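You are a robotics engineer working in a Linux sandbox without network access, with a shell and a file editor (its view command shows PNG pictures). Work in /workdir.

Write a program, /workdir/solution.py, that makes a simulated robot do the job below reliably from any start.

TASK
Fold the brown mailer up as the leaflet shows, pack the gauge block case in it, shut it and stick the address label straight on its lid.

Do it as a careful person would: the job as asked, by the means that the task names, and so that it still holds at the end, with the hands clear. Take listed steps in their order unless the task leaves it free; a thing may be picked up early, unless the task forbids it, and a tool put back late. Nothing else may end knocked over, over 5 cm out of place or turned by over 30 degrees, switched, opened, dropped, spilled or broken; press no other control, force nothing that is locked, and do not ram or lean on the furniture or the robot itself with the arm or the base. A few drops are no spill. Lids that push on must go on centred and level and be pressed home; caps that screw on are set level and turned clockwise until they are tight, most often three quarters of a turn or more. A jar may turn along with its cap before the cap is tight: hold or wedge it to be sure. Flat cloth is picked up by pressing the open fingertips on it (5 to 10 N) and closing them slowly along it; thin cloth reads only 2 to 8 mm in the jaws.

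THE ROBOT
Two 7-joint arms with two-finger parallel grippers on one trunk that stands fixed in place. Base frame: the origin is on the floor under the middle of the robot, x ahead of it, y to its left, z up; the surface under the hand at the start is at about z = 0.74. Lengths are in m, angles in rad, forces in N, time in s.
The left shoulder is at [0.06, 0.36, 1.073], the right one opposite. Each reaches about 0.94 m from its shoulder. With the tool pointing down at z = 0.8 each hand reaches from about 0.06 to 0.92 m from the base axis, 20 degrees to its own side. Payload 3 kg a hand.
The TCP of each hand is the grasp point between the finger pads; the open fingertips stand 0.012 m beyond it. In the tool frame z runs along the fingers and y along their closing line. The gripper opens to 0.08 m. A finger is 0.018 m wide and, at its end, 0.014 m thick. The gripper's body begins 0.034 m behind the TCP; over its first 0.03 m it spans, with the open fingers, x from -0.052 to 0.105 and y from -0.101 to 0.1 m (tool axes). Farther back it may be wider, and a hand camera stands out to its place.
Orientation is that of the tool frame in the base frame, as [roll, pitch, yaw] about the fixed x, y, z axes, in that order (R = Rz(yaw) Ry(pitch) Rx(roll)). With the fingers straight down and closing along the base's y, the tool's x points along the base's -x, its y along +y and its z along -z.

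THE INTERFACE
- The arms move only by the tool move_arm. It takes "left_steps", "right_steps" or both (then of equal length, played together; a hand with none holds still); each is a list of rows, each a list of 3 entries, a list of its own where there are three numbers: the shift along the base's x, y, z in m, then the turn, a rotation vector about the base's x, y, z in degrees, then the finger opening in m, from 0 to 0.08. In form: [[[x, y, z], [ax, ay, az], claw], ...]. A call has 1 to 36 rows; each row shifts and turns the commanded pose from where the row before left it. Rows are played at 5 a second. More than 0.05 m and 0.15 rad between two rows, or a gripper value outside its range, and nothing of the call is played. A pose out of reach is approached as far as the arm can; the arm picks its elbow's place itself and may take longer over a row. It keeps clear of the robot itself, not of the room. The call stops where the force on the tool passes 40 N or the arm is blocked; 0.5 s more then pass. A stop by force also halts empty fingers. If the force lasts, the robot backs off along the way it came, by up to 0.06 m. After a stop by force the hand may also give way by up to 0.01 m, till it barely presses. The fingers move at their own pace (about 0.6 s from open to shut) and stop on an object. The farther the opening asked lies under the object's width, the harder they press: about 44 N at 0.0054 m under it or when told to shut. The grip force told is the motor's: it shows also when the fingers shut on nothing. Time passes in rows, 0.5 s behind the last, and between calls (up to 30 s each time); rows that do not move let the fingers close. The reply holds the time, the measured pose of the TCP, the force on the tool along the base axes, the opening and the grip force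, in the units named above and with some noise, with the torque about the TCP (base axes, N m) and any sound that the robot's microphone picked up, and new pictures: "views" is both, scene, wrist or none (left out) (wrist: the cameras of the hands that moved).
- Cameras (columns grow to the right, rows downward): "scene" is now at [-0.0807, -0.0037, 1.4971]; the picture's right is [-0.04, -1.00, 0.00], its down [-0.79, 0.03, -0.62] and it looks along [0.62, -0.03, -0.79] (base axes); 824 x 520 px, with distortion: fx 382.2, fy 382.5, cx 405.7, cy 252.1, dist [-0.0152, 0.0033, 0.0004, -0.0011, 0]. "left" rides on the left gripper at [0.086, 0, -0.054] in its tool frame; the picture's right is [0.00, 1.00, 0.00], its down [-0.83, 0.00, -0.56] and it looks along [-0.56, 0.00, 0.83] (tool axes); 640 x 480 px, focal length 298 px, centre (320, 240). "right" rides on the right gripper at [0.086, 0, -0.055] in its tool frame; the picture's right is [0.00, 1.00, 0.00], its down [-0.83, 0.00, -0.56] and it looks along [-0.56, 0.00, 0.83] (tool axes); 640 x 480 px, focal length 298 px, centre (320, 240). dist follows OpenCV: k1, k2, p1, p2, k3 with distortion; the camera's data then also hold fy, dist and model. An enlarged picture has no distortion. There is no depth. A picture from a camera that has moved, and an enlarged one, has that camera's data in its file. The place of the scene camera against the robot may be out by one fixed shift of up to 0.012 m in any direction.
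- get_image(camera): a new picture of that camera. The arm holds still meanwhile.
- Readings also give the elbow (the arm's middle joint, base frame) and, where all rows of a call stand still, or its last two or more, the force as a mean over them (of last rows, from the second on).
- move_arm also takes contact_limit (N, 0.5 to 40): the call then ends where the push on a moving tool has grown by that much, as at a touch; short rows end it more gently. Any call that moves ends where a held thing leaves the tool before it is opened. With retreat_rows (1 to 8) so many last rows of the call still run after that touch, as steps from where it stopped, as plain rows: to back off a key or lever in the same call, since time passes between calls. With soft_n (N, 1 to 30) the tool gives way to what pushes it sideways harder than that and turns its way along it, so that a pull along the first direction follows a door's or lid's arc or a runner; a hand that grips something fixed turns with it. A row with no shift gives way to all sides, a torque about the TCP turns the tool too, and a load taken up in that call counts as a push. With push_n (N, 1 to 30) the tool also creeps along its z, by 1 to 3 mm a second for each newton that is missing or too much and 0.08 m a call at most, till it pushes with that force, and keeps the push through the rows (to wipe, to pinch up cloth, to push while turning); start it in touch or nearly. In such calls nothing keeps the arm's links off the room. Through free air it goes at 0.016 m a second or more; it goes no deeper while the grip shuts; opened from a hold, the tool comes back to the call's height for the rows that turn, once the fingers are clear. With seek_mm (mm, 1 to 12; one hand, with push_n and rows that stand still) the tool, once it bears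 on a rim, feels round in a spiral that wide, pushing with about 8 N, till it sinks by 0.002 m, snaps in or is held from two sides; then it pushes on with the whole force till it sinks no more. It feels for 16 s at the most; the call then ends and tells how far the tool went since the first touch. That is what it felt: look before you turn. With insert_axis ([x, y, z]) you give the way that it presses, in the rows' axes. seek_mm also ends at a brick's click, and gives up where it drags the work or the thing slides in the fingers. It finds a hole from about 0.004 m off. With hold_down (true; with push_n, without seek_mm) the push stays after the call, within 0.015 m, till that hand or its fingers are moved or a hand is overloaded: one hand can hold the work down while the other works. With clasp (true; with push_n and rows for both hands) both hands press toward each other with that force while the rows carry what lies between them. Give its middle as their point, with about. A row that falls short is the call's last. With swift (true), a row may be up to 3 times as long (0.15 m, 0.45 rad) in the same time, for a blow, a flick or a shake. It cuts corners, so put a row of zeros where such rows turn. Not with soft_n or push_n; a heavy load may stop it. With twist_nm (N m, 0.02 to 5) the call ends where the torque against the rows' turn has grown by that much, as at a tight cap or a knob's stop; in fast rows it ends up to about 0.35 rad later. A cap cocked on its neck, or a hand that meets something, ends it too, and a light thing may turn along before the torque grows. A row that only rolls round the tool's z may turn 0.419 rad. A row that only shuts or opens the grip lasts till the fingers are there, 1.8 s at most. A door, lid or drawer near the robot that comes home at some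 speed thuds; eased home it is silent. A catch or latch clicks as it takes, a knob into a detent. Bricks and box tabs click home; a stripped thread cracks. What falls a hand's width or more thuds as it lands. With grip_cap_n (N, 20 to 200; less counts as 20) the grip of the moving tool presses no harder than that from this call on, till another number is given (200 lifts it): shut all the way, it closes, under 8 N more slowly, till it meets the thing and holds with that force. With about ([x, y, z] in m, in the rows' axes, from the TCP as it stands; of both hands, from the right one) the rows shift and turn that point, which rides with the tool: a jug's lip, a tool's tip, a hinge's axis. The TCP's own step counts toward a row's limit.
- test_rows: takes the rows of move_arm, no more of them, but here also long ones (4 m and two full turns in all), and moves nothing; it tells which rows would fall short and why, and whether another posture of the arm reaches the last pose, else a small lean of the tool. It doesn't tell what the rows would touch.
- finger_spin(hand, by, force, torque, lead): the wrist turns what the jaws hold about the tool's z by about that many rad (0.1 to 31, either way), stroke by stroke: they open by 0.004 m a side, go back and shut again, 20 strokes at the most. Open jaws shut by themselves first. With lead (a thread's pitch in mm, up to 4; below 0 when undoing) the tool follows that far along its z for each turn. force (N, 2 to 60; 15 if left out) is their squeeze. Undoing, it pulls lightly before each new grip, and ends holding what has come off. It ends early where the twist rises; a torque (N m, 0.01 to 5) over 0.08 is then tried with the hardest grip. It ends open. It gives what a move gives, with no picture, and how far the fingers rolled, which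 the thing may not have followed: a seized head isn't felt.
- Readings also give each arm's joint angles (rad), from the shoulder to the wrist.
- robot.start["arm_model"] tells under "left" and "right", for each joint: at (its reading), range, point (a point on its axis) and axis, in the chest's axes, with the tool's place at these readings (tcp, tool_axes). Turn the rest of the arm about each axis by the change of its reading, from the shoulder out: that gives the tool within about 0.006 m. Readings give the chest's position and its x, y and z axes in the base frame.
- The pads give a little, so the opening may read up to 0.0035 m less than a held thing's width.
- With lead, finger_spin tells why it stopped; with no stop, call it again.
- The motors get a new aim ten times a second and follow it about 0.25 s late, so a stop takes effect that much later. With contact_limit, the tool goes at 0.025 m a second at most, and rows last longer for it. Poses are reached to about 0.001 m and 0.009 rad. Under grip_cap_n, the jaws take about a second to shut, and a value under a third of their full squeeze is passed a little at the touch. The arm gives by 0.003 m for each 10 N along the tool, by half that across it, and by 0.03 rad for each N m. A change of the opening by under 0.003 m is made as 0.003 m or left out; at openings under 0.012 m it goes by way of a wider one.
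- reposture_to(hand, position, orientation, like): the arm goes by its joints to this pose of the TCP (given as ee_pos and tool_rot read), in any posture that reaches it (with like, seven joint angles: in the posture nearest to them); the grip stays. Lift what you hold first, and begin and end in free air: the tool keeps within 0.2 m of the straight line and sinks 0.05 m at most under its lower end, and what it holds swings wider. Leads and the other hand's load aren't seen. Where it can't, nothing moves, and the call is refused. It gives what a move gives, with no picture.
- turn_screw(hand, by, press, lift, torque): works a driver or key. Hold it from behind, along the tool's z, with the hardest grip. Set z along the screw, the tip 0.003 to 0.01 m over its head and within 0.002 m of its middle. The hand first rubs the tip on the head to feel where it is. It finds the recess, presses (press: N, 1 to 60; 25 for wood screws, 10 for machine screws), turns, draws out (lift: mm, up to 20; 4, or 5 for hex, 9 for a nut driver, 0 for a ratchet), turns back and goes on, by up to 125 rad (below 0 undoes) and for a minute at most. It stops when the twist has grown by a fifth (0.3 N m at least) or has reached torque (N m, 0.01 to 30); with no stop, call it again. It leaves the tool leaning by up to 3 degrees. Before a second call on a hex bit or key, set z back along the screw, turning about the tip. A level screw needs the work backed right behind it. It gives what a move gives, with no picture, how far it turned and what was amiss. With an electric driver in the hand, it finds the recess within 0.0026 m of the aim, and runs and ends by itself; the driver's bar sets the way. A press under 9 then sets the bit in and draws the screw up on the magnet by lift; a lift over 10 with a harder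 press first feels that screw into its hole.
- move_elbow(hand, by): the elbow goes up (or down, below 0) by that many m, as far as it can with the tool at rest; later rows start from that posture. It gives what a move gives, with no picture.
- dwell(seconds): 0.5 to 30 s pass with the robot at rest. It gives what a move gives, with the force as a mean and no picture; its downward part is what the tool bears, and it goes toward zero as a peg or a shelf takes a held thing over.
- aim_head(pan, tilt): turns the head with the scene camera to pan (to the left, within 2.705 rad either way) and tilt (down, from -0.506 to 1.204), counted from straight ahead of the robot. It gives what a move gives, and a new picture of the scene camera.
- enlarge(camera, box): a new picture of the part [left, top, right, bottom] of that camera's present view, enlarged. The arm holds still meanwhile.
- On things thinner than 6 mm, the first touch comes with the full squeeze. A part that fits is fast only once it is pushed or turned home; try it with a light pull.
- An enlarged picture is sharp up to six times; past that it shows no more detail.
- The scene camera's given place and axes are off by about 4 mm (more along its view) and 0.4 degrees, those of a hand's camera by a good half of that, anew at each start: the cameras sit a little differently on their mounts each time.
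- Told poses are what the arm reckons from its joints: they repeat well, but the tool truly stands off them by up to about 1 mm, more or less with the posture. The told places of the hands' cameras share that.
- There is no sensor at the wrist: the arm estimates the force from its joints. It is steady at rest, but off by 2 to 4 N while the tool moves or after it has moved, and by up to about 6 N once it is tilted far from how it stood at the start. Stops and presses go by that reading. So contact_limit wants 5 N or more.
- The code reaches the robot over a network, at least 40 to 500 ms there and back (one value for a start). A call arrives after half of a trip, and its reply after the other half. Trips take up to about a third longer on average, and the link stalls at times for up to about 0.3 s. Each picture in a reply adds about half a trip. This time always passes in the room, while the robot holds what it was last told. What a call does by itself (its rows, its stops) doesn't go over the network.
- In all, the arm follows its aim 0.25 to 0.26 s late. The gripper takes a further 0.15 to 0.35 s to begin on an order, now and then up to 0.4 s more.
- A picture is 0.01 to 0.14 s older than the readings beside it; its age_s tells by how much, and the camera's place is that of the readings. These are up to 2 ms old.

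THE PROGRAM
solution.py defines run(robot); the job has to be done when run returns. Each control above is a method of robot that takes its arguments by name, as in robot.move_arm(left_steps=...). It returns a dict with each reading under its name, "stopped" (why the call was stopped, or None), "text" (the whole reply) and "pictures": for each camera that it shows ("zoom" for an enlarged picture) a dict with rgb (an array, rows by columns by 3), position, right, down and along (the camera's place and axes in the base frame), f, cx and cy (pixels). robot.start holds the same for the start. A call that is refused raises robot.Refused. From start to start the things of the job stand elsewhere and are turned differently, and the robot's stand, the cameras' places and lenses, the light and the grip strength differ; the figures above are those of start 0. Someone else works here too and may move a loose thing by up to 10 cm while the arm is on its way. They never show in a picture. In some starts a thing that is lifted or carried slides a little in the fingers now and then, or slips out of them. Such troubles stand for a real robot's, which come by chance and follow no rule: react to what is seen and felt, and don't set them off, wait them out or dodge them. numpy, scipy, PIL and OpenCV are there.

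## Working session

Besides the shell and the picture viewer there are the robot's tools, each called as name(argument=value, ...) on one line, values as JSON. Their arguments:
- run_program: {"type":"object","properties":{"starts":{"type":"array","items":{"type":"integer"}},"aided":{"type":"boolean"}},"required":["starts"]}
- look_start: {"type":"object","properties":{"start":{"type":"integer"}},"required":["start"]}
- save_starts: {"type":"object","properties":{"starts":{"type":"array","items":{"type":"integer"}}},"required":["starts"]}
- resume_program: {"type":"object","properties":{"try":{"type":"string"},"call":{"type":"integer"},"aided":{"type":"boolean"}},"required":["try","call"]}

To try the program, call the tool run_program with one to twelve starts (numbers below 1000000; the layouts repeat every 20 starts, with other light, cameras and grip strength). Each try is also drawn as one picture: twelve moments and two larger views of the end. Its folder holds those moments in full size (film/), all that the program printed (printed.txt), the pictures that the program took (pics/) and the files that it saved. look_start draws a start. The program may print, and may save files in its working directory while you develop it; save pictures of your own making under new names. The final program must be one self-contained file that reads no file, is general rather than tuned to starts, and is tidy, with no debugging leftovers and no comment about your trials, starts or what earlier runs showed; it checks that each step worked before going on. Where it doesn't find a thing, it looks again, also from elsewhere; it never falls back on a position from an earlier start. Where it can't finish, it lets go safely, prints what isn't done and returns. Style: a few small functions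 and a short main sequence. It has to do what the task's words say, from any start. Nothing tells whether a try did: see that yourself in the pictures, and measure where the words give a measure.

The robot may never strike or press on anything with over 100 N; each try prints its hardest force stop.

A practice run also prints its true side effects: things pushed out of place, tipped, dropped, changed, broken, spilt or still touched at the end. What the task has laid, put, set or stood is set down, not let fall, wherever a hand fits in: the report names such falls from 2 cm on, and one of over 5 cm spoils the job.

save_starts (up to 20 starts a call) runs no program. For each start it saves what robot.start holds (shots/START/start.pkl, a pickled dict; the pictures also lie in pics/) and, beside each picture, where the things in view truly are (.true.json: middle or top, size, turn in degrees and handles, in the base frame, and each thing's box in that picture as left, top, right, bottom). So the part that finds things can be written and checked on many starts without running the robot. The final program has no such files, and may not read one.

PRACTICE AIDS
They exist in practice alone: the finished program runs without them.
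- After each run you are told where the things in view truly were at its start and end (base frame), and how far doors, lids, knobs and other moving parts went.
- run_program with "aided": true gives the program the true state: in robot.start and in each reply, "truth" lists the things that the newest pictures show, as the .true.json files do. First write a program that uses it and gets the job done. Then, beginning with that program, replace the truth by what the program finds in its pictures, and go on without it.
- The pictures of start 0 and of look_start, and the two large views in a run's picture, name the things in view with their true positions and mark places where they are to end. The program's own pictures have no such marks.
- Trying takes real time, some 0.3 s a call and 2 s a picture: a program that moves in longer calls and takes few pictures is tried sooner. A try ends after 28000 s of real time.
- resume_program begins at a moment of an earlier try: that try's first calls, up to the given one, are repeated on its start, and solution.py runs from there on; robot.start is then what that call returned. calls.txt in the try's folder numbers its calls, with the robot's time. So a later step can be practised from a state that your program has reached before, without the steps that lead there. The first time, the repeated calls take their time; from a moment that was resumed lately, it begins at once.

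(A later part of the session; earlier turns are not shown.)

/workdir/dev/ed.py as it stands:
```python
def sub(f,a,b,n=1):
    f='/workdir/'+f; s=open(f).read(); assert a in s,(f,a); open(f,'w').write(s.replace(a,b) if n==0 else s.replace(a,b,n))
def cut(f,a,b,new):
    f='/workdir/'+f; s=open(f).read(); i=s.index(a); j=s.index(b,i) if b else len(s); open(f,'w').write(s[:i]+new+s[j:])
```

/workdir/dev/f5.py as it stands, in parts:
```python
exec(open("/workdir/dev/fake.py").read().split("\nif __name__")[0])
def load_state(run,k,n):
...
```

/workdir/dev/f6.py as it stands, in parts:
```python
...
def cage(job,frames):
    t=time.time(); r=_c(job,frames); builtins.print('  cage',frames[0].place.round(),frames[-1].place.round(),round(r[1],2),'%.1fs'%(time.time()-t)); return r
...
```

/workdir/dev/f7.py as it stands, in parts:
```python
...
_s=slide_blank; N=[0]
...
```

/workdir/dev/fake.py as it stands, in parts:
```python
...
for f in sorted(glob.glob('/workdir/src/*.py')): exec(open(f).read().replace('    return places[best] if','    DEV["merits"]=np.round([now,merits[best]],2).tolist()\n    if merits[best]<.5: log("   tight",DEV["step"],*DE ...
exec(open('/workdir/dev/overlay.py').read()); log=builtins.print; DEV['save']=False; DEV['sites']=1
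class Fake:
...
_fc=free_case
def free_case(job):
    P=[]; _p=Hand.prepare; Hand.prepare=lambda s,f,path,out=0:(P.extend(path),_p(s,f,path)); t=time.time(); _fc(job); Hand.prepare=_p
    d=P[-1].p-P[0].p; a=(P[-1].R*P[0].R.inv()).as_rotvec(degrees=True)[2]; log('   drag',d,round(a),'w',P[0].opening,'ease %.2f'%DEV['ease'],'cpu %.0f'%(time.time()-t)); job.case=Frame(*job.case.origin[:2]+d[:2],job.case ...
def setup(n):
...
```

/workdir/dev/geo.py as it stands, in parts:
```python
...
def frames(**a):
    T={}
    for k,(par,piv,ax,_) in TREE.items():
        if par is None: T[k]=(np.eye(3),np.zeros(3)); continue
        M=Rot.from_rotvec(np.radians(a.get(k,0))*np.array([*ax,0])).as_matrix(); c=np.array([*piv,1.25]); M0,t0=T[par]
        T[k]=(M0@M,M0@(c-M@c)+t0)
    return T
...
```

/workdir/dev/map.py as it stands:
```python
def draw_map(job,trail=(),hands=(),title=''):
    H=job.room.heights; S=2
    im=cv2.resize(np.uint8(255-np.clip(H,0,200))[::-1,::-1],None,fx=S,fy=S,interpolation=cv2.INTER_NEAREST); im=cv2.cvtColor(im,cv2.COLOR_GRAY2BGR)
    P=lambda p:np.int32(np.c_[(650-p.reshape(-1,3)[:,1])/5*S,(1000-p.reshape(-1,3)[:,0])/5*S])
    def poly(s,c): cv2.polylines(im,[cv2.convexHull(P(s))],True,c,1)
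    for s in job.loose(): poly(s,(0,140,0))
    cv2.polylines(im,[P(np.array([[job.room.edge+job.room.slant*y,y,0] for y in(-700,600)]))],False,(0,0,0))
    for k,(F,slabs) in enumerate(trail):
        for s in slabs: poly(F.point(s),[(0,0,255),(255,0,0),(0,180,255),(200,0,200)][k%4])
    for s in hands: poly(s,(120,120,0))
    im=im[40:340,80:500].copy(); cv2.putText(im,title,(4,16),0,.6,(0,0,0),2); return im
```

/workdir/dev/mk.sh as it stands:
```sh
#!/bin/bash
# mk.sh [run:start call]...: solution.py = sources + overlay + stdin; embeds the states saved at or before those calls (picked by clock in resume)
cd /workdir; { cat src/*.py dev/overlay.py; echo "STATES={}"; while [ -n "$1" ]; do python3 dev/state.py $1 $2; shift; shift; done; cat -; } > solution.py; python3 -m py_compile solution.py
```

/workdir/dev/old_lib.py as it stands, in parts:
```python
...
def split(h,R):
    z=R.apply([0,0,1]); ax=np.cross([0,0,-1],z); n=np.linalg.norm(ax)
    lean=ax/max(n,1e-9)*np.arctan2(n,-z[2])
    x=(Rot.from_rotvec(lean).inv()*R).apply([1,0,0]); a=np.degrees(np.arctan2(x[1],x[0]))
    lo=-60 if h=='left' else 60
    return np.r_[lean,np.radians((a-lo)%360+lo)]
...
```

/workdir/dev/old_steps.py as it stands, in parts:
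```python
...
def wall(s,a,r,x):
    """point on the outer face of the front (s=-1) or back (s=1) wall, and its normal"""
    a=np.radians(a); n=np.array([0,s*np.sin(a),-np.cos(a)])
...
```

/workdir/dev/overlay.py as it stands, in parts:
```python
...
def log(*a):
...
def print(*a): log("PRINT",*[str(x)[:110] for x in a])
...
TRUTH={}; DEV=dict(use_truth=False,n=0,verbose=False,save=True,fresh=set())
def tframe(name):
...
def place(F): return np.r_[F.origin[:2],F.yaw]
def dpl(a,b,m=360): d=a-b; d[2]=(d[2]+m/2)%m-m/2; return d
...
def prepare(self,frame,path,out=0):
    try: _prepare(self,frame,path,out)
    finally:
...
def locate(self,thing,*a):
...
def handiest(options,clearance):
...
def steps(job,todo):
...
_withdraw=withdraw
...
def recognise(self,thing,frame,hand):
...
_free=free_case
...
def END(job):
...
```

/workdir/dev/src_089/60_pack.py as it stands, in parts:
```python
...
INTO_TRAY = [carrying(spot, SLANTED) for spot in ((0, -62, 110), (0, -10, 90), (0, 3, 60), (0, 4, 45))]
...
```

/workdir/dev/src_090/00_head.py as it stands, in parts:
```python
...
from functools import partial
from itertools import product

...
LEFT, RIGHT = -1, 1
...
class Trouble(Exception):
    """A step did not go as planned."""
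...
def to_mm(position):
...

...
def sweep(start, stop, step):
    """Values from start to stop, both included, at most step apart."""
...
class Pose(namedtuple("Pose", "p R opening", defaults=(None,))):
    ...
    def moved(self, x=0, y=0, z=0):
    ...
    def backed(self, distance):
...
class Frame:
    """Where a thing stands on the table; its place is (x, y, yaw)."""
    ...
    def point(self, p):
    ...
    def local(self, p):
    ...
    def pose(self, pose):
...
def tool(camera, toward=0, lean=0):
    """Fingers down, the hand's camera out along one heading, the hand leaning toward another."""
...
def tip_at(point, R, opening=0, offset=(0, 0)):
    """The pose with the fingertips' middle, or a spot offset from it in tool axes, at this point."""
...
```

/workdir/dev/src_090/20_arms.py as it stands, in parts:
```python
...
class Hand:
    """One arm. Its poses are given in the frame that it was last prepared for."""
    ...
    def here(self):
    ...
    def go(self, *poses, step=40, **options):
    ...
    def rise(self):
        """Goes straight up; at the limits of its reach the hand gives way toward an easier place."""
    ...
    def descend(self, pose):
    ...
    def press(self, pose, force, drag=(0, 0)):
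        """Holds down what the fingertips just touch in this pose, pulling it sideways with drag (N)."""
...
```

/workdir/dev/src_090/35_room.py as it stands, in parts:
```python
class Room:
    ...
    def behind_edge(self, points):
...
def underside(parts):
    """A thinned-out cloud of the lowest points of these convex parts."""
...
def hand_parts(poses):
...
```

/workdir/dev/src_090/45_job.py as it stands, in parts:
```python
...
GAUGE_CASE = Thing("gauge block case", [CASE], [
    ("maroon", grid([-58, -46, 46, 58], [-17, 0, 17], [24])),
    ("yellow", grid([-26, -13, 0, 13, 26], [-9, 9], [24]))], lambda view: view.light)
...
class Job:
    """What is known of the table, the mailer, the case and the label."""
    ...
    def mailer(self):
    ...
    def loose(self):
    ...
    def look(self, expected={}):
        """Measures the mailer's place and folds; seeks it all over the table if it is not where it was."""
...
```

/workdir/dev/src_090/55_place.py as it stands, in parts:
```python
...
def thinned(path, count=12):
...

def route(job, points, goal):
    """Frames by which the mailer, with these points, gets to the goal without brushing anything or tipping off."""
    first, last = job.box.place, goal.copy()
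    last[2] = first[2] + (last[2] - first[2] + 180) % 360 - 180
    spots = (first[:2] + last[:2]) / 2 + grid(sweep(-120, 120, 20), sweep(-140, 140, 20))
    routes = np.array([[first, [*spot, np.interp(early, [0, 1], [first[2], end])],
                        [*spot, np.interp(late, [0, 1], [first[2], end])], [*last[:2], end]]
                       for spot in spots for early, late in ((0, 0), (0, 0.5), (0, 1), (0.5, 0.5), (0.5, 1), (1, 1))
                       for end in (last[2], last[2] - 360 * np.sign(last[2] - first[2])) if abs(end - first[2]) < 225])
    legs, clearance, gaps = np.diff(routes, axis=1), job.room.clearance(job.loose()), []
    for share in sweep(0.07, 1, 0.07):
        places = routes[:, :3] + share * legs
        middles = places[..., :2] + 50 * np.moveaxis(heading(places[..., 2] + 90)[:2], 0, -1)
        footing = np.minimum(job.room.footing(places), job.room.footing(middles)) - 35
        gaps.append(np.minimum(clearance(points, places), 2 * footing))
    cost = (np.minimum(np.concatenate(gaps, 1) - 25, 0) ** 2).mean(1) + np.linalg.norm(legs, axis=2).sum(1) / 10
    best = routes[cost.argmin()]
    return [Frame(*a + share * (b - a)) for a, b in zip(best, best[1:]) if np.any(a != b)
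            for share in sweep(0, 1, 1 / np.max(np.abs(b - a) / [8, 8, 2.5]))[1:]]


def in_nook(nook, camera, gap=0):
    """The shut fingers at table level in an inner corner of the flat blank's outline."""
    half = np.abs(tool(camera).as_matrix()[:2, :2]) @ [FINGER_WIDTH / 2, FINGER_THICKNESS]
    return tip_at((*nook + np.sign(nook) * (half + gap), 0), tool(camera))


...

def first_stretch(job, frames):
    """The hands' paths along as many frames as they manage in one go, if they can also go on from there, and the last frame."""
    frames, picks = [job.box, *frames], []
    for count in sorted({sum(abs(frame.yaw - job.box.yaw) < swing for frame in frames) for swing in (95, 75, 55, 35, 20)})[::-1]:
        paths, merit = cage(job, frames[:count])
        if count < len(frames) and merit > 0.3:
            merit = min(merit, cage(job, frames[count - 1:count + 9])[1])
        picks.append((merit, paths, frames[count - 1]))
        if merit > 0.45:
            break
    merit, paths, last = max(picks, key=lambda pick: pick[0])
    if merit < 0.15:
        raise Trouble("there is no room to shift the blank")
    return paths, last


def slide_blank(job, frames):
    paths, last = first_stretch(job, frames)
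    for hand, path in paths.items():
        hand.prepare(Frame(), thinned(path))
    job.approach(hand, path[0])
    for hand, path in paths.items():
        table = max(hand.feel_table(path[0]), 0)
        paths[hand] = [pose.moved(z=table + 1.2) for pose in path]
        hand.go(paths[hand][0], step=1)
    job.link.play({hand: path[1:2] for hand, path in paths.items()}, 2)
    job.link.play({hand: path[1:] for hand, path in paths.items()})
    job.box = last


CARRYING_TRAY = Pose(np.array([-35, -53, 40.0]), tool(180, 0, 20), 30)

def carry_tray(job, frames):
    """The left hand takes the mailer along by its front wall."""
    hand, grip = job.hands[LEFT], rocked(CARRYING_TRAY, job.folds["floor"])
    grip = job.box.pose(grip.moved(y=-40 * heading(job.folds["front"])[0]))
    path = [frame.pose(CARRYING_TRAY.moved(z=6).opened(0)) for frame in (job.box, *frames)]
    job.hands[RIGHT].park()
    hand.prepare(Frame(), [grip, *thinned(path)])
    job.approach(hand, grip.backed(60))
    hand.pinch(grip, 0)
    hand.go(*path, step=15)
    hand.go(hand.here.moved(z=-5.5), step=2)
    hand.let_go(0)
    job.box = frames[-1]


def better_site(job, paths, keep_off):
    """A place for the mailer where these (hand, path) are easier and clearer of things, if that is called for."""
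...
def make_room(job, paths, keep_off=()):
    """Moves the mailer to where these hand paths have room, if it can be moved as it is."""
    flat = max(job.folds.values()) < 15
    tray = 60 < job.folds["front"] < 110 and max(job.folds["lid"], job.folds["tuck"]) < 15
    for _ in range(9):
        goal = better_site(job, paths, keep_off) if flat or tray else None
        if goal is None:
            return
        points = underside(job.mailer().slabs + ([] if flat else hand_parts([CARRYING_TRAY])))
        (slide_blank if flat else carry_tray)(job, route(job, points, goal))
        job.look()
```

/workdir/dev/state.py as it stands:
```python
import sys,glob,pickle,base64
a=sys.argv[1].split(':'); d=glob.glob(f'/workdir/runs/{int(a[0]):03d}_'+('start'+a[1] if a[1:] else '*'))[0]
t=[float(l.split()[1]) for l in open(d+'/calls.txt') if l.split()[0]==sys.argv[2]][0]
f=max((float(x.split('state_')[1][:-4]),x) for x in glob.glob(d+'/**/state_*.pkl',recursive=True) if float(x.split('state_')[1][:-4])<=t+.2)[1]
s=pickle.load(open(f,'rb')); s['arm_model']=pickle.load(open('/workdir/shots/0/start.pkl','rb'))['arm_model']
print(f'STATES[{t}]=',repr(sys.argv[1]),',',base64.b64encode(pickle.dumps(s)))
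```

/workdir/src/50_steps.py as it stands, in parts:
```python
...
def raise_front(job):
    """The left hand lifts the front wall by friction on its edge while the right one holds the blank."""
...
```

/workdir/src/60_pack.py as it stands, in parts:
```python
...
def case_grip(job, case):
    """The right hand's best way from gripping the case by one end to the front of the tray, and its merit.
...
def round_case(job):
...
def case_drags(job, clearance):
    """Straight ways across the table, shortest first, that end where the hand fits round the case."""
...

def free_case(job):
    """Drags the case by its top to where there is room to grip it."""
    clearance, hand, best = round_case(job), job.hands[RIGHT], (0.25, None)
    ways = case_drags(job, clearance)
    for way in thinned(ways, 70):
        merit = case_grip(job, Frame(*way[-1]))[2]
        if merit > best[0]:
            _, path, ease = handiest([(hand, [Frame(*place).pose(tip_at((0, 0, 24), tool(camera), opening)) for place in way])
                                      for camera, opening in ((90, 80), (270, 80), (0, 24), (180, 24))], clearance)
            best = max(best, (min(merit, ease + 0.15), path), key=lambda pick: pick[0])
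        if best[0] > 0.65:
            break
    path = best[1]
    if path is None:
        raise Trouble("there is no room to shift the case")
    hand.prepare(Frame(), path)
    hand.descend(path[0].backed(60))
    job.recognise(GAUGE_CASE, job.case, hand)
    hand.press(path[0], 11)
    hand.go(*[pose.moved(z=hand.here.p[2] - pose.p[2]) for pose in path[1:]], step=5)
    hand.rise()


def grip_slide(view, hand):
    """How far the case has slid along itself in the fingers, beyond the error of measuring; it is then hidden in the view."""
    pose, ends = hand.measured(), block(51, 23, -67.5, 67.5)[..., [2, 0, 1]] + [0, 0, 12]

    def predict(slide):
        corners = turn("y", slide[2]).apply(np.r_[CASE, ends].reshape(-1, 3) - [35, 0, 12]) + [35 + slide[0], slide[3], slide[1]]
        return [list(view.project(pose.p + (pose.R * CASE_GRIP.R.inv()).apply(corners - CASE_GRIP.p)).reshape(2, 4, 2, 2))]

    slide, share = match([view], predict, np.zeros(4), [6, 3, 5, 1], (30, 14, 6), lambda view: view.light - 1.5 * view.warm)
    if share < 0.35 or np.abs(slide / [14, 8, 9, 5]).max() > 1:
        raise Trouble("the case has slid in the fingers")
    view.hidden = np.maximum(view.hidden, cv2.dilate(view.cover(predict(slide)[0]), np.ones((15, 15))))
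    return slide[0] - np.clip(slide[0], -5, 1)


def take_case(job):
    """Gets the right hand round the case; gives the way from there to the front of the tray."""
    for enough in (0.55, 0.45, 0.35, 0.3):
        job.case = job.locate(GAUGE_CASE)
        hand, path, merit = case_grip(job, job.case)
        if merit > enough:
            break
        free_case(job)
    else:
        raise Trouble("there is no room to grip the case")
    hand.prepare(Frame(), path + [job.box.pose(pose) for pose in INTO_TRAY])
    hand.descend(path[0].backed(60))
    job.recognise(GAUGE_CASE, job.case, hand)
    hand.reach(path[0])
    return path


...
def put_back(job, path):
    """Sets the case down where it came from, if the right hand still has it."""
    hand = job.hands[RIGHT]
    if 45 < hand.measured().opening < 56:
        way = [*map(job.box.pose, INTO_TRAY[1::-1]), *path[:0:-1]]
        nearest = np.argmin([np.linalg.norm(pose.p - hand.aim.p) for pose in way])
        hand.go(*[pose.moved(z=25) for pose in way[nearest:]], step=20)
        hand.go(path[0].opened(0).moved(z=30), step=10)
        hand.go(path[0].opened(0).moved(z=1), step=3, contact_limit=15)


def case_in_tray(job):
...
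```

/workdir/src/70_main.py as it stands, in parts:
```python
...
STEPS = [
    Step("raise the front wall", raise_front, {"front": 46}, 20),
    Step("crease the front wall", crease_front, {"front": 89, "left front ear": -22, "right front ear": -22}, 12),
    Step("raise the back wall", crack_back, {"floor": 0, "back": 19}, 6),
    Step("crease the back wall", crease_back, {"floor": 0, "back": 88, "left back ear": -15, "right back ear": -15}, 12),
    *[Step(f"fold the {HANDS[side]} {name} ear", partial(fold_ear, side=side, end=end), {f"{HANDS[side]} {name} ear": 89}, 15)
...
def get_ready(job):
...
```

```bash
cd /workdir && python3 - <<'E'
import sys; sys.path.insert(0,'dev')
from ed import *
cut('src/60_pack.py','def free_case(job):','def grip_slide','''def free_case(job, wanted):
    """Drags the case by its top to where gripping it has at least this merit; tells whether there is such a place."""
    clearance, hand, best = round_case(job), job.hands[RIGHT], None
    for way in thinned(case_drags(job, clearance), 70):
        _, merit = case_grip(job, Frame(*way[-1]))
        if merit > wanted:
            _, path, ease = handiest([(hand, [Frame(*place).pose(tip_at((0, 0, 24), tool(camera), opening)) for place in way])
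                                      for camera, opening in ((90, 80), (270, 80), (0, 24), (180, 24))], clearance)
            if ease + 0.15 > wanted:
                wanted, best = min(merit, ease + 0.15) + 0.05, path
        if wanted > 0.7:
            break
    if best:
        hand.prepare(Frame(), best)
        hand.descend(best[0].backed(60))
        job.recognise(GAUGE_CASE, job.case, hand)
        hand.press(best[0], 11)
        hand.go(*[pose.moved(z=hand.here.p[2] - pose.p[2]) for pose in best[1:]], step=5)
        hand.rise()
    return bool(best)


''')
cut('src/60_pack.py','    for enough in (0.55','    hand.prepare(Frame(), path + ','''    hand = job.hands[RIGHT]
    for drags in range(4):
        job.case = job.locate(GAUGE_CASE)
        path, merit = case_grip(job, job.case)
        if merit > 0.55 or drags == 3 or not free_case(job, max(merit + 0.12, 0.25)):
            break
    if merit < 0.2:
        raise Trouble("there is no room to grip the case")
''')
sub('dev/overlay.py','''def free_case(job):
    _free(job); log('   dragged')''','''def free_case(job,w):
    r=_free(job,w); log('   drag',float(w),r); return r''')
sub('dev/fake.py','''def free_case(job):''','def free_case(job,w):')
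sub('dev/fake.py','''t=time.time(); _fc(job); Hand.prepare=_p
''','''t=time.time(); r=_fc(job,w); Hand.prepare=_p
    if not r: return r
''')
sub('dev/fake.py','job.case.yaw+a)','job.case.yaw+a); return r')
E
grep -n "case_grip\|free_case" dev/f3.py dev/f5.py; cat dev/f3.py; cat dev/f7.py; cat dev/f7.out | head -40
```

```text
dev/f3.py:3:_cg=case_grip; depth=[0]
dev/f3.py:4:def case_grip(job,case):
exec(open('/workdir/dev/fake.py').read().split("if __name__")[0]); DEV['sites']=0
Job.recognise=lambda *a:0
_cg=case_grip; depth=[0]
def case_grip(job,case):
    r=_cg(job,case)
    if case is job.case:
        cl=round_case(job)
        builtins.print('   grip',case.place.round(),'cam',round(np.degrees(np.arctan2(*r[1][0].R.apply([1,0,0])[1::-1]))),'merit %.2f ease %.2f'%(r[2],DEV['ease']),'gaps',[int(cl(underside(hand_parts([p])),[0,0,0])) for p in r[1]])
    return r
for n in map(int,sys.argv[1:]):
    job=setup(n)
    for s in STEPS[:12]: job.folds.update(s.folds)
    job.box=Frame(job.room.edge+170,-20,-90); DEV['step']='pack case'; builtins.print('==',n,job.room.edge)
    try: pack_case(job)
    except Trouble as e: builtins.print(e)
    builtins.print('   box',job.box.place); fold_tuck(job)
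    cl=job.room.clearance([])
    h,s,p=label_grip(job); builtins.print('   box',job.box.place,'label',h.name,s,p,[round(handiness(h,list(map(f.pose,path)),cl),2) for f,path in ((job.label, taking(s, p)), (label_spot(job), sum(laying(s), [])))])
exec(open('/workdir/dev/fake.py').read().split("if __name__")[0]); DEV['sites']=0
import copy
log=lambda *a:0
_s=slide_blank; N=[0]
def slide_blank(job,frames): N[0]+=1; _s(job,frames)
for seed in range(int(sys.argv[1]),int(sys.argv[2])):
    rng=np.random.default_rng(seed); n=seed%20; job=setup(n); cl=job.room.clearance(job.loose()); pts=underside(job.mailer().slabs); b0=job.box.place
    for _ in range(3000):
        p=np.r_[b0[:2]+rng.uniform(-60,60,2),(90 if seed//20%2 else -90)+rng.uniform(-50,50)]
        if cl(pts,p)>15 and job.room.behind_edge(Frame(*p).point(pts)).min()>-60 and job.room.behind_edge(p)>90: break
    else: continue
    job.box=Frame(*p); N[0]=0; DEV['step']='raise'; t=time.time(); r='ok'
    try: raise_front(job)
    except Trouble as e: r=e
    builtins.print(seed,n,p.round(),'->',job.box.place.round(),'stages',N[0],r,'%.0fs'%(time.time()-t),flush=True)
0 0 [440. -30. -85.] -> [440. -30. -85.] stages 0 ok 0s
1 1 [489. -67. -94.] -> [489. -67. -94.] stages 0 ok 0s
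2 2 [559. -79. -72.] -> [559. -79. -72.] stages 0 ok 0s
3 3 [390.  24. -60.] -> [413.  27. -83.] stages 1 ok 7s
4 4 [494. -98. -92.] -> [494. -98. -92.] stages 0 ok 0s
5 5 [ 464. -113. -102.] -> [ 464. -113. -102.] stages 0 ok 0s
6 6 [ 379.  -49. -103.] -> [ 379.  -49. -103.] stages 0 ok 0s
7 7 [ 504. -145.  -60.] -> [523. -90. -90.] stages 1 ok 7s
8 8 [ 336. -106.  -59.] -> [371. -73. -90.] stages 1 ok 7s
9 9 [ 505.  -55. -112.] -> [ 505.  -55. -112.] stages 0 ok 0s
10 10 [ 362.   59. -102.] -> [ 362.   59. -102.] stages 1 there is no room to shift the blank 8s
11 11 [451.  48. -94.] -> [451.  48. -94.] stages 0 ok 0s
12 12 [499. -70. -98.] -> [499. -70. -98.] stages 0 ok 0s
13 13 [368.  -4. -45.] -> [365.  -7. -83.] stages 1 ok 7s
14 14 [ 428. -180.  -70.] -> [429. -90. -90.] stages 1 ok 9s
15 15 [ 458.    5. -102.] -> [ 458.    5. -102.] stages 0 ok 0s
16 16 [476.  67. -70.] -> [476.  67. -70.] stages 0 ok 0s
17 17 [411. -47. -66.] -> [411. -40. -83.] stages 1 ok 8s
18 18 [ 519.   20. -138.] -> [ 514.  -22. -104.] stages 1 ok 15s
19 19 [500.  44. -97.] -> [500.  44. -97.] stages 0 ok 0s
20 0 [468. -51.  47.] -> [373. -40. -90.] stages 4 ok 87s
21 1 [ 571. -104.   43.] -> [ 461. -112.  -64.] stages 3 ok 66s
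22 2 [585. -95.  45.] -> [585. -95.  45.] stages 1 there is no room to shift the blank 19s
23 3 [492.  65.  92.] -> [413.  27. -83.] stages 4 ok 154s
24 4 [ 516. -140.   44.] -> [ 481. -126.  -85.] stages 2 ok 29s
25 5 [ 521. -118.   50.] -> [421. -73. -90.] stages 3 ok 43s
26 6 [425.  -3. 133.] -> [348. -17. 245.] stages 4 ok 80s
27 7 [ 588. -206.   52.] -> [ 493. -107.  -93.] stages 3 ok 57s
28 8 [426. -67. 134.] -> [361. -40. 270.] stages 5 ok 81s
29 9 [578. -29. 139.] -> [471. -40. 270.] stages 5 ok 82s
30 10 [417.  40. 137.] -> [323.  10. 284.] stages 3 ok 66s
31 11 [488.  10.  44.] -> [421.   8. -89.] stages 3 ok 57s
32 12 [602. -20. 123.] -> [473. -23. 270.] stages 3 ok 54s
33 13 [448.  35.  61.] -> [388.  13. -68.] stages 3 ok 68s
34 14 [ 442. -179.   41.] -> [ 439. -130.  -88.] stages 3 ok 48s
35 15 [537.   5. 137.] -> [423. -40. 270.] stages 2 ok 15s
36 16 [491. 127. 130.] -> [445. 115. 169.] stages 3 there is no room to shift the blank 68s
37 17 [451. -93.  44.] -> [371. -40. -87.] stages 3 ok 48s
38 18 [512.  17. 139.] -> [432.  17. 192.] stages 3 there is no room to shift the blank 50s
39 19 [564.  -8.  41.] -> [473.  10. -90.] stages 4 ok 41s
```

```bash
cd /workdir && grep "no room" dev/f7.out dev/f2.out; cat dev/f6.py; cat > dev/f12.py <<'E'
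exec(open('/workdir/dev/fake.py').read().split("if __name__")[0]); exec(open("/workdir/dev/map.py").read()); DEV['sites']=1
ims=[]
_fs=first_stretch
def first_stretch(job,frames):
    try: return _fs(job,frames)
    except Trouble:
        p,m=cage(job,[job.box,frames[0]]); builtins.print('   stuck at',job.box.place,'next',frames[0].place,'last',frames[-1].place,'cage here %.2f'%m,[ '%.2f'%cage(job,[job.box,*frames[:k]])[1] for k in (4,8,12,16)])
        ims.append(draw_map(job,[(f,job.mailer().slabs) for f in (job.box,frames[len(frames)//2],frames[-1])],hand_parts([q[0] for q in p.values()]),str(seed))); raise
for seed in map(int,sys.argv[1:]):
    rng=np.random.default_rng(seed); n=seed%20; job=setup(n); cl=job.room.clearance(job.loose()); pts=underside(job.mailer().slabs); b0=job.box.place
    for _ in range(3000):
        p=np.r_[b0[:2]+rng.uniform(-60,60,2),(90 if seed//20%2 else -90)+rng.uniform(-50,50)]
        if cl(pts,p)>15 and job.room.behind_edge(Frame(*p).point(pts)).min()>-60 and job.room.behind_edge(p)>90: break
    else: continue
    job.box=Frame(*p); DEV['step']='raise'; t=time.time(); r='ok'
    try: raise_front(job)
    except Trouble as e: r=e
    builtins.print(seed,n,p.round(),'->',job.box.place.round(),r,'%.0fs'%(time.time()-t),flush=True)
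if ims: cv2.imwrite('/workdir/dev/m%d.png'%(int(sys.argv[1])%2),np.hstack(ims))
E
(python3 dev/f12.py 10 22 36 > dev/f1.out 2>&1 &); python3 dev/f12.py $(grep "no room" dev/f2.out | cut -d' ' -f1 | head -3) 38; sleep 15; cat dev/f1.out
```

```text
dev/f7.out:10 10 [ 362.   59. -102.] -> [ 362.   59. -102.] stages 1 there is no room to shift the blank 8s
dev/f7.out:22 2 [585. -95.  45.] -> [585. -95.  45.] stages 1 there is no room to shift the blank 19s
dev/f7.out:36 16 [491. 127. 130.] -> [445. 115. 169.] stages 3 there is no room to shift the blank 68s
dev/f7.out:38 18 [512.  17. 139.] -> [432.  17. 192.] stages 3 there is no room to shift the blank 50s
dev/f7.out:50 10 [374.  58. -95.] -> [374.  58. -95.] stages 1 there is no room to shift the blank 9s
dev/f7.out:62 2 [599. -81. 104.] -> [599. -76.  69.] stages 2 there is no room to shift the blank 33s
dev/f7.out:68 8 [ 415. -116.   41.] -> [ 415. -116.   41.] stages 1 there is no room to shift the blank 9s
dev/f7.out:70 10 [407.  38. 137.] -> [324.  65. 137.] stages 3 there is no room to shift the blank 59s
exec(open('/workdir/dev/fake.py').read().split("if __name__")[0]); DEV['sites']=0
_c=cage
def cage(job,frames):
    t=time.time(); r=_c(job,frames); builtins.print('  cage',frames[0].place.round(),frames[-1].place.round(),round(r[1],2),'%.1fs'%(time.time()-t)); return r
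for n in map(int,sys.argv[1:]):
    job=setup(n); builtins.print('==',n,job.room.edge,job.box.place.round()); DEV['step']='raise'
    try: raise_front(job)
    except Trouble as e: builtins.print(e)
   site raise [511.8  17.4 139.1] -> [501.  -23.3 -90. ] -4.64 1.0
   site raise [480.6  17.3 158.5] -> [481.  -23.3 -90. ] -3.67 1.0
   site raise [432.   17.1 192.5] -> [431. -40. -90.] -1.98 1.0
   stuck at [432.   17.1 192.5] next [431.8  22.8 192.5] last [431. -40. 270.] cage here 0.82 ['0.82', '0.81', '0.81', '-0.15']
38 18 [512.  17. 139.] -> [432.  17. 192.] there is no room to shift the blank 54s
   site raise [ 361.6   58.5 -101.7] -> [331.   -6.7 -83.1] 0.28 0.97
   stuck at [ 361.6   58.5 -101.7] next [358.6  52.  -99.9] last [331.   -6.7 -83.1] cage here 0.59 ['0.57', '0.06', '0.06', '0.06']
10 10 [ 362.   59. -102.] -> [ 362.   59. -102.] there is no room to shift the blank 23s
   site raise [585.2 -95.1  45.1] -> [581. -40. -90.] -4.86 1.0
   site raise [584.6 -87.2  25.8] -> [581. -40. -90.] -3.89 1.0
   site raise [583.5 -73.4  -7.9] -> [581. -40. -90.] -2.2 1.0
22 2 [585. -95.  45.] -> [581. -43. -83.] ok 39s
```

```bash
cd /workdir && python3 - <<'E'
import sys; sys.path.insert(0,'dev')
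from ed import *
f='src/55_place.py'
sub(f,'''def route(job, points, goal):
    """Frames by which the mailer, with these points, gets to the goal without brushing anything or tipping off."""''','''def routes_to(job, points, goal):
    """Rows of frames, the best first, by which the mailer (these points) gets to the goal without brushing anything or tipping off."""''')
cut(f,'    best = routes[cost.argmin()]','def in_nook','''    bearable = cost.min() + 80
    while cost.min() < bearable:
        best = routes[cost.argmin()]
        yield [Frame(*a + share * (b - a)) for a, b in zip(best, best[1:]) if np.any(a != b)
               for share in sweep(0, 1, 1 / np.max(np.abs(b - a) / [8, 8, 2.5]))[1:]]
        cost[np.linalg.norm(routes[:, 1] - best[1], axis=1) < 75] = np.inf


''')
cut(f,'def first_stretch(job, frames):','    for hand, path in paths.items():\n        hand.prepare(Frame(), thinned','''def first_stretch(job, frames):
    """The merit, the hands' paths and the last frame of as many frames as they manage in one go and can go on from."""
    frames, picks = [job.box, *frames], []
    counts = {sum(abs(frame.yaw - job.box.yaw) < swing for frame in frames) for swing in (95, 75, 55, 35, 20)}
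    for count in sorted(counts | {min(*counts, 10)})[::-1]:
        paths, merit = cage(job, frames[:count])
        if count < len(frames) and merit > 0.15:
            merit = min(merit, cage(job, frames[count - 1:count + 7])[1] + 0.1)
        picks.append((merit, paths, frames[count - 1]))
        if merit > 0.45:
            break
    return max(picks, key=lambda pick: pick[0])


def slide_blank(job, goal):
    """Both hands slide the flat blank toward the goal; tells whether there is room for that."""
    stretches = (first_stretch(job, frames) for frames in islice(routes_to(job, underside(job.mailer().slabs), goal), 3))
    _, paths, last = next((stretch for stretch in stretches if stretch[0] > 0.15), (0, None, None))
    if not paths:
        return False
''')
sub(f,'''    job.box = last
''','''    job.box = last
    return True
''')
sub(f,'''def carry_tray(job, frames):
    """The left hand takes the mailer along by its front wall."""
''','''def carry_tray(job, goal):
    """The left hand takes the mailer along by its front wall."""
    frames = next(routes_to(job, underside(job.mailer().slabs + hand_parts([CARRYING_TRAY])), goal))
''')
sub(f,'''    job.box = frames[-1]
''','''    job.box = frames[-1]
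    return True
''')
cut(f,'    for _ in range(9):',None,'''    for _ in range(12):
        goal = better_site(job, paths, keep_off) if flat or tray else None
        if goal is None:
            return
        if (slide_blank if flat else carry_tray)(job, goal):
            job.look()
        else:
            job.shunned.append(goal)
    raise Trouble("there is no room for the mailer")


''')
sub('src/00_head.py','from itertools import product','from itertools import islice, product')
sub('dev/f7.py','def slide_blank(job,frames): N[0]+=1; _s(job,frames)','def slide_blank(job,goal): r=_s(job,goal); N[0]+=1 if r else 100; return r')
sub('dev/f7.py','for seed in range(int(sys.argv[1]),int(sys.argv[2])):','for seed in map(int,sys.argv[1:]):')
E
(python3 dev/f7.py 10 36 50 68 > dev/f1.out 2>&1 &); timeout 560 python3 dev/f7.py 38 62 70;  cat dev/f1.out
```

```text
38 18 [512.  17. 139.] -> [421. -73. 270.] stages 206 ok 234s
62 2 [ 581. -100.  121.] -> [581. -43. -80.] stages 3 ok 30s
70 10 [407.  38. 137.] -> [325.  24. 267.] stages 303 ok 101s
10 10 [ 362.   59. -102.] -> [401.  43. -97.] stages 101 ok 20s
36 16 [491. 127. 130.] -> [451.  60. 270.] stages 5 ok 83s
50 10 [374.  58. -95.] -> [331.  -7. -87.] stages 2 ok 29s
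   site raise [491.  126.8 129.9] -> [481.   76.7 -86.6] -5.1 1.0
   site raise [467.6 119.9 149.7] -> [471.   76.7 -90. ] -4.11 1.0
   site raise [448.9 113.  169. ] -> [451.   60.  -86.6] -3.15 1.0
   site raise [416.1  86.6 243.6] -> [471.   76.7 -90. ] 0.38 1.0
36 16 [491. 127. 130.] -> [471.  77. 270.] ok 61s
```

```bash
cd /workdir && cat dev/f1.out | head -4 | cut -c1-120; pkill -f f7.py; cat dev/f9.py; (python3 dev/f9.py > dev/f2.out 2>&1 &); python3 dev/fake.py 0 10 2>&1 | grep -v site | cut -c1-150; cat dev/f2.out
```

```text
10 10 [ 362.   59. -102.] -> [401.  43. -97.] stages 101 ok 20s
36 16 [491. 127. 130.] -> [451.  60. 270.] stages 5 ok 83s
50 10 [374.  58. -95.] -> [331.  -7. -87.] stages 2 ok 29s

exec(open('/workdir/dev/f5.py').read().split("\n_h=")[0])
import resource
job=load_state('090_start82',-1,2); DEV['step']='ear'; builtins.print(job.box.place,fstr(job.folds)); t=time.time()
fold_ear(job,RIGHT,1); builtins.print(time.time()-t,resource.getrusage(0).ru_maxrss/1e3)
job=setup(18); raise_front(job); builtins.print(time.time()-t,resource.getrusage(0).ru_maxrss/1e3)
PRINT ===== 0 edge 294.0 [ 465.6  -40.5 -104.1]
   tight fold left back ear -1.46 0.44
   tight fold left back ear 0.44 0.44
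   tight pack case -0.44 0.35
   tight pack case 0.37 0.35
   drag 0.25 True
   drag [0. 0. 0.] -30 w 80 ease 1.26 cpu 31
   drag 0.49836069067760974 False
rows 2938 cpu 94.92898559570312
PRINT ===== 10 edge 246.0 [ 405.2   88.7 -113.4]
   tight fold right front ear 0.39 0.46
   tight fold left back ear -1.12 0.39
   tight fold left back ear 0.43 0.39
   tight fold left front ear -0.66 0.33
   tight fold left front ear 0.33 0.33
   tight pack case -0.13 0.44
   tight pack case 0.44 0.44
rows 3029 cpu 51.57960534095764
[ 469.3 -106.3  -90.2] FW=88 BW=87 LBE=-12 LFE=-18 RBE=-12 RFE=-19
Traceback (most recent call last):
  File "/workdir/dev/f9.py", line 4, in <module>
    fold_ear(job,RIGHT,1); builtins.print(time.time()-t,resource.getrusage(0).ru_maxrss/1e3)
    ~~~~~~~~^^^^^^^^^^^^^
  File "<string>", line 75, in fold_ear
  File "<string>", line 49, in prepare
  File "<string>", line 157, in make_room
  File "<string>", line 47, in better_site
  File "<string>", line 139, in better_site
  File "<string>", line 131, in merit
AttributeError: 'Room' object has no attribute 'left'
```

```bash
cd /workdir && sed -i "s/^job=load_state('090_start82',-1,2);/job=load_state('090_start82',-1,2); job.room.left=300;/" dev/f9.py && python3 dev/f9.py 2>&1 | tail -3 | cut -c1-150; dev/mk.sh <<'E'
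def run(robot):
    job=Job(robot); get_ready(job)
    shift={0:0,1:8,2:-5}[int(robot.start['left_ee_pos'][0]*1e4)%3]; log('shift',shift)
    INTO_TRAY[2:]=[p.moved(x=shift) for p in INTO_TRAY[2:]]
    global case_in_tray
    _c=case_in_tray
    def case_in_tray(job):
        r=_c(job); log('   case',r and r.origin[:2],Frame(*tframe('brown mailer')).local(to_mm(TRUTH['gauge block case']['centre'])),dpl(tframe('gauge block case'),tframe('brown mailer'),180)[2]); return r
    steps(job,STEPS); _withdraw(job); END(job)
E
```

```text
   site ear [401.6   4.2 239.4] -> [421.   43.3 -86.6] 0.35 0.83
   site ear [407.2   4.  258.8] -> [421.   43.3 -86.6] 0.54 0.83
123.60659384727478 233.836
```

run_program(starts=[113,100,111,102,118,106,110,101,103,109,112,114], aided=true)

```text
start 113: the program ran to its end; ended at 1645 s after 904 calls; force stops 0; side effects: gauge block case was let fall 3 cm into its place; picture: runs/091_start113/film.png
truly, at the start (base frame, m): brown mailer middle [0.394, 0.046, 0.741], turned -91.0 degrees; gauge block case middle [0.594, -0.193, 0.752], turned -79.0 degrees; brown mailer inside top [0.398, 0.046, 0.743], turned -91.0 degrees; address label middle [0.494, 0.316, 0.815], turned -90.0 degrees; label feeder middle [0.537, 0.316, 0.777], turned -90.0 degrees; brown mailer left inner wall middle [0.398, 0.214, 0.741], turned to 0.0 degrees (shut 90.0, open 0.0); brown mailer left wall top middle [0.397, 0.187, 0.741], turned to 0.0 degrees (shut 90.0, open 0.0); large round plug gauge middle [0.542, -0.307, 0.786], turned -90.0 degrees; brown mailer left back ear middle [0.472, 0.152, 0.741], turned to 0.0 degrees (shut 90.0, open 0.0); brown mailer left outer wall middle [0.397, 0.159, 0.741], turned to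 -0.0 degrees (shut 90.0, open 0.0); triangle plug gauge middle [0.486, -0.307, 0.786], turned -90.0 degrees; brown mailer left lid wing middle [0.55, 0.137, 0.741], turned to 0.0 degrees (shut 90.0, open 0.0); brown mailer left front ear middle [0.321, 0.156, 0.741], turned to -0.0 degrees (shut 90.0, open 0.0); brown mailer right lid wing middle [0.545, -0.052, 0.741], turned to 0.0 degrees (shut 90.0, open 0.0); small round plug gauge middle [0.43, -0.307, 0.786], turned -90.0 degrees; setting ring middle [0.863, -0.267, 0.746], turned -81.0 degrees
truly, at the end (base frame, m): brown mailer middle [0.42, 0.057, 0.741], turned -71.0 degrees; address label middle [0.43, 0.037, 0.79], turned -71.0 degrees; valve block middle [0.448, -0.462, 0.753], turned -90.0 degrees; small round plug gauge middle [0.43, -0.307, 0.786], turned -90.0 degrees; square plug gauge middle [0.374, -0.307, 0.786], turned -90.0 degrees; triangle plug gauge middle [0.486, -0.307, 0.786], turned -90.0 degrees; large round plug gauge middle [0.542, -0.307, 0.786], turned -90.0 degrees; label feeder middle [0.537, 0.316, 0.777], turned -90.0 degrees; gauge holder middle [0.458, -0.307, 0.748], turned -90.0 degrees; brown mailer left wall top middle [0.392, 0.138, 0.791], turned to 78.7 degrees (shut 90.0, open 0.0); brown mailer left outer wall middle [0.391, 0.141, 0.766], turned to 89.5 degrees (shut 90.0, open 0.0); brown mailer left inner wall middle [0.394, 0.134, 0.768], turned to 100.3 degrees (shut 90.0, open 0.0); brown mailer left lid wing middle [0.396, 0.129, 0.771], turned to 93.3 degrees (shut 90.0, open 0.0); brown mailer left front ear middle [0.364, 0.128, 0.765], turned to 89.4 degrees (shut 90.0, open 0.0)
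truly, parts that move: brown mailer left inner wall turns from 90 (shut) to 0 (open) degrees: 0 at the start, 0 to 130.1 on the way, 100.3 at the end; brown mailer left wall top turns from 90 (shut) to 0 (open) degrees: 0 at the start, -0.6 to 80.7 on the way, 78.7 at the end; brown mailer left back ear turns from 90 (shut) to 0 (open) degrees: 0 at the start, -31 to 149.6 on the way, 89.5 at the end; brown mailer left outer wall turns from 90 (shut) to 0 (open) degrees: -0 at the start, -0.1 to 90.6 on the way, 89.5 at the end; brown mailer left lid wing turns from 90 (shut) to 0 (open) degrees: 0 at the start, 0 to 160.1 on the way, 93.3 at the end; brown mailer left front ear turns from 90 (shut) to 0 (open) degrees: -0 at the start, -30.2 to 153 on the way, 89.4 at the end; brown mailer right lid wing turns from 90 (shut) to 0 (open) degrees: 0 at the start, 0 to 158.5 on the way, 93.2 at the end; brown mailer right back ear turns from 90 (shut) to 0 (open) degrees: 0 at the start, -31 to 149.9 on the way, 89.4 at the end

start 100: the program ran to its end; ended at 1517 s after 784 calls; force stops 0; side effects: none; picture: runs/091_start100/film.png
truly, at the start (base frame, m): brown mailer middle [0.465, -0.039, 0.741], turned -104.0 degrees; gauge block case middle [0.558, -0.265, 0.752], turned -106.0 degrees; brown mailer inside top [0.469, -0.04, 0.743], turned -104.0 degrees; address label middle [0.559, 0.198, 0.815], turned -59.0 degrees; label feeder middle [0.596, 0.221, 0.777], turned -59.0 degrees; brown mailer left inner wall middle [0.506, 0.124, 0.741], turned to 0.0 degrees (shut 90.0, open 0.0); brown mailer left wall top middle [0.499, 0.097, 0.741], turned to 0.0 degrees (shut 90.0, open 0.0); brown mailer left outer wall middle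 [0.492, 0.07, 0.741], turned to -0.0 degrees (shut 90.0, open 0.0); brown mailer left back ear middle [0.564, 0.046, 0.741], turned to 0.0 degrees (shut 90.0, open 0.0); brown mailer right back ear middle [0.512, -0.162, 0.741], turned to 0.0 degrees (shut 90.0, open 0.0); brown mailer right wall top middle [0.43, -0.176, 0.741], turned to 0.0 degrees (shut 90.0, open 0.0); brown mailer right inner wall middle [0.424, -0.202, 0.741], turned to 0.0 degrees (shut 90.0, open 0.0); brown mailer right outer wall middle [0.437, -0.149, 0.741], turned to -0.0 degrees (shut 90.0, open 0.0); brown mailer left front ear middle [0.418, 0.083, 0.741], turned to -0.0 degrees (shut 90.0, open 0.0); brown mailer right lid wing middle [0.591, -0.169, 0.741], turned to 0.0 degrees (shut 90.0, open 0.0); small round plug gauge middle [0.48, -0.407, 0.786], turned -90.0 degrees
truly, at the end (base frame, m): brown mailer middle [0.473, -0.038, 0.741], turned -76.0 degrees; address label middle [0.477, -0.057, 0.79], turned -76.0 degrees; square plug gauge middle [0.424, -0.407, 0.786], turned -90.0 degrees; small round plug gauge middle [0.48, -0.407, 0.786], turned -90.0 degrees; triangle plug gauge middle [0.536, -0.407, 0.786], turned -90.0 degrees; valve block middle [0.498, -0.562, 0.753], turned -90.0 degrees; gauge holder middle [0.508, -0.407, 0.748], turned -90.0 degrees; large round plug gauge middle [0.592, -0.407, 0.786], turned -90.0 degrees; label feeder middle [0.596, 0.221, 0.777], turned -59.0 degrees; brown mailer right wall top middle [0.493, -0.121, 0.791], turned to 85.0 degrees (shut 90.0, open 0.0)
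truly, parts that move: brown mailer left inner wall turns from 90 (shut) to 0 (open) degrees: 0 at the start, 0 to 131.5 on the way, 93.3 at the end; brown mailer left wall top turns from 90 (shut) to 0 (open) degrees: 0 at the start, -0.6 to 87.8 on the way, 85.8 at the end; brown mailer left outer wall turns from 90 (shut) to 0 (open) degrees: -0 at the start, -0 to 90.5 on the way, 89.4 at the end; brown mailer left back ear turns from 90 (shut) to 0 (open) degrees: 0 at the start, -28.8 to 149.7 on the way, 89.5 at the end; brown mailer right back ear turns from 90 (shut) to 0 (open) degrees: 0 at the start, -28.8 to 152.9 on the way, 89.4 at the end; brown mailer right wall top turns from 90 (shut) to 0 (open) degrees: 0 at the start, 0 to 86.9 on the way, 85 at the end; brown mailer right inner wall turns from 90 (shut) to 0 (open) degrees: 0 at the start, 0 to 136.9 on the way, 94.1 at the end; brown mailer right outer wall turns from 90 (shut) to 0 (open) degrees: -0 at the start, -0.1 to 90.6 on the way, 89.4 at the end

start 111: the program ran to its end; ended at 2047 s after 1076 calls; force stops 9, the hardest at 42 N; side effects: none; picture: runs/091_start111/film.png
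truly, at the start (base frame, m): brown mailer middle [0.491, -0.011, 0.741], turned 74.0 degrees; gauge block case middle [0.521, -0.216, 0.752], turned 39.0 degrees; brown mailer inside top [0.487, -0.01, 0.743], turned 74.0 degrees; address label middle [0.581, 0.273, 0.815], turned -62.0 degrees; large round plug gauge middle [0.592, -0.357, 0.786], turned -90.0 degrees; triangle plug gauge middle [0.536, -0.357, 0.786], turned -90.0 degrees; label feeder middle [0.619, 0.294, 0.777], turned -62.0 degrees; brown mailer left front ear middle [0.533, -0.136, 0.741], turned to -0.0 degrees (shut 90.0, open 0.0); small round plug gauge middle [0.48, -0.357, 0.786], turned -90.0 degrees; gauge holder middle [0.508, -0.357, 0.748], turned -90.0 degrees; brown mailer front wall middle [0.564, -0.033, 0.741], turned to 0.0 degrees (shut 90.0, open 0.0); brown mailer left inner wall middle [0.443, -0.172, 0.741], turned to 0.0 degrees (shut 90.0, open 0.0); brown mailer left wall top middle [0.451, -0.146, 0.741], turned to 0.0 degrees (shut 90.0, open 0.0); square plug gauge middle [0.424, -0.357, 0.786], turned -90.0 degrees; brown mailer right inner wall middle [0.538, 0.15, 0.741], turned to 0.0 degrees (shut 90.0, open 0.0); brown mailer left outer wall middle [0.459, -0.12, 0.741], turned to -0.0 degrees (shut 90.0, open 0.0)
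truly, at the end (base frame, m): address label middle [0.581, 0.273, 0.815], turned -62.0 degrees; square plug gauge middle [0.424, -0.357, 0.786], turned -90.0 degrees; small round plug gauge middle [0.48, -0.357, 0.786], turned -90.0 degrees; valve block middle [0.498, -0.512, 0.753], turned -90.0 degrees; triangle plug gauge middle [0.536, -0.357, 0.786], turned -90.0 degrees; gauge holder middle [0.508, -0.357, 0.748], turned -90.0 degrees; large round plug gauge middle [0.592, -0.357, 0.786], turned -90.0 degrees; label feeder middle [0.619, 0.294, 0.777], turned -62.0 degrees
truly, parts that move: brown mailer left front ear turns from 90 (shut) to 0 (open) degrees: -0 at the start, -35.5 to 152.3 on the way, 89.4 at the end; brown mailer front wall turns from 90 (shut) to 0 (open) degrees: 0 at the start, -0.1 to 148.5 on the way, 91 at the end; brown mailer left inner wall turns from 90 (shut) to 0 (open) degrees: 0 at the start, -0.1 to 131.1 on the way, 93.7 at the end; brown mailer left wall top turns from 90 (shut) to 0 (open) degrees: 0 at the start, -0.6 to 87.8 on the way, 85.4 at the end; brown mailer right inner wall turns from 90 (shut) to 0 (open) degrees: 0 at the start, 0 to 107.2 on the way, 69 at the end; brown mailer left outer wall turns from 90 (shut) to 0 (open) degrees: -0 at the start, -0 to 90.5 on the way, 89.4 at the end; brown mailer right wall top turns from 90 (shut) to 0 (open) degrees: 0 at the start, 0 to 98.4 on the way, 50.7 at the end; brown mailer lid turns from 90 (shut) to 0 (open) degrees: -0 at the start, -0.9 to 33.2 on the way, 11.3 at the end

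start 102: the program ran to its end; ended at 1338 s after 746 calls; force stops 0; side effects: none; picture: runs/091_start102/film.png
truly, at the start (base frame, m): brown mailer middle [0.54, -0.135, 0.741], turned -63.0 degrees; gauge block case middle [0.811, -0.262, 0.752], turned 168.0 degrees; brown mailer inside top [0.544, -0.133, 0.743], turned -63.0 degrees; address label middle [0.688, 0.26, 0.815], turned -79.0 degrees; square plug gauge middle [0.524, -0.357, 0.786], turned -90.0 degrees; small round plug gauge middle [0.58, -0.357, 0.786], turned -90.0 degrees; triangle plug gauge middle [0.636, -0.357, 0.786], turned -90.0 degrees; brown mailer right front ear middle [0.522, -0.265, 0.741], turned to -0.0 degrees (shut 90.0, open 0.0); gauge holder middle [0.608, -0.357, 0.748], turned -90.0 degrees; brown mailer right wall top middle [0.605, -0.26, 0.741], turned to 0.0 degrees (shut 90.0, open 0.0); brown mailer right outer wall middle [0.592, -0.235, 0.741], turned to -0.0 degrees (shut 90.0, open 0.0); large round plug gauge middle [0.692, -0.357, 0.786], turned -90.0 degrees; brown mailer right inner wall middle [0.618, -0.284, 0.741], turned to 0.0 degrees (shut 90.0, open 0.0); brown mailer front wall middle [0.472, -0.17, 0.741], turned to 0.0 degrees (shut 90.0, open 0.0); brown mailer right back ear middle [0.657, -0.195, 0.741], turned to 0.0 degrees (shut 90.0, open 0.0); label feeder middle [0.731, 0.268, 0.777], turned -79.0 degrees
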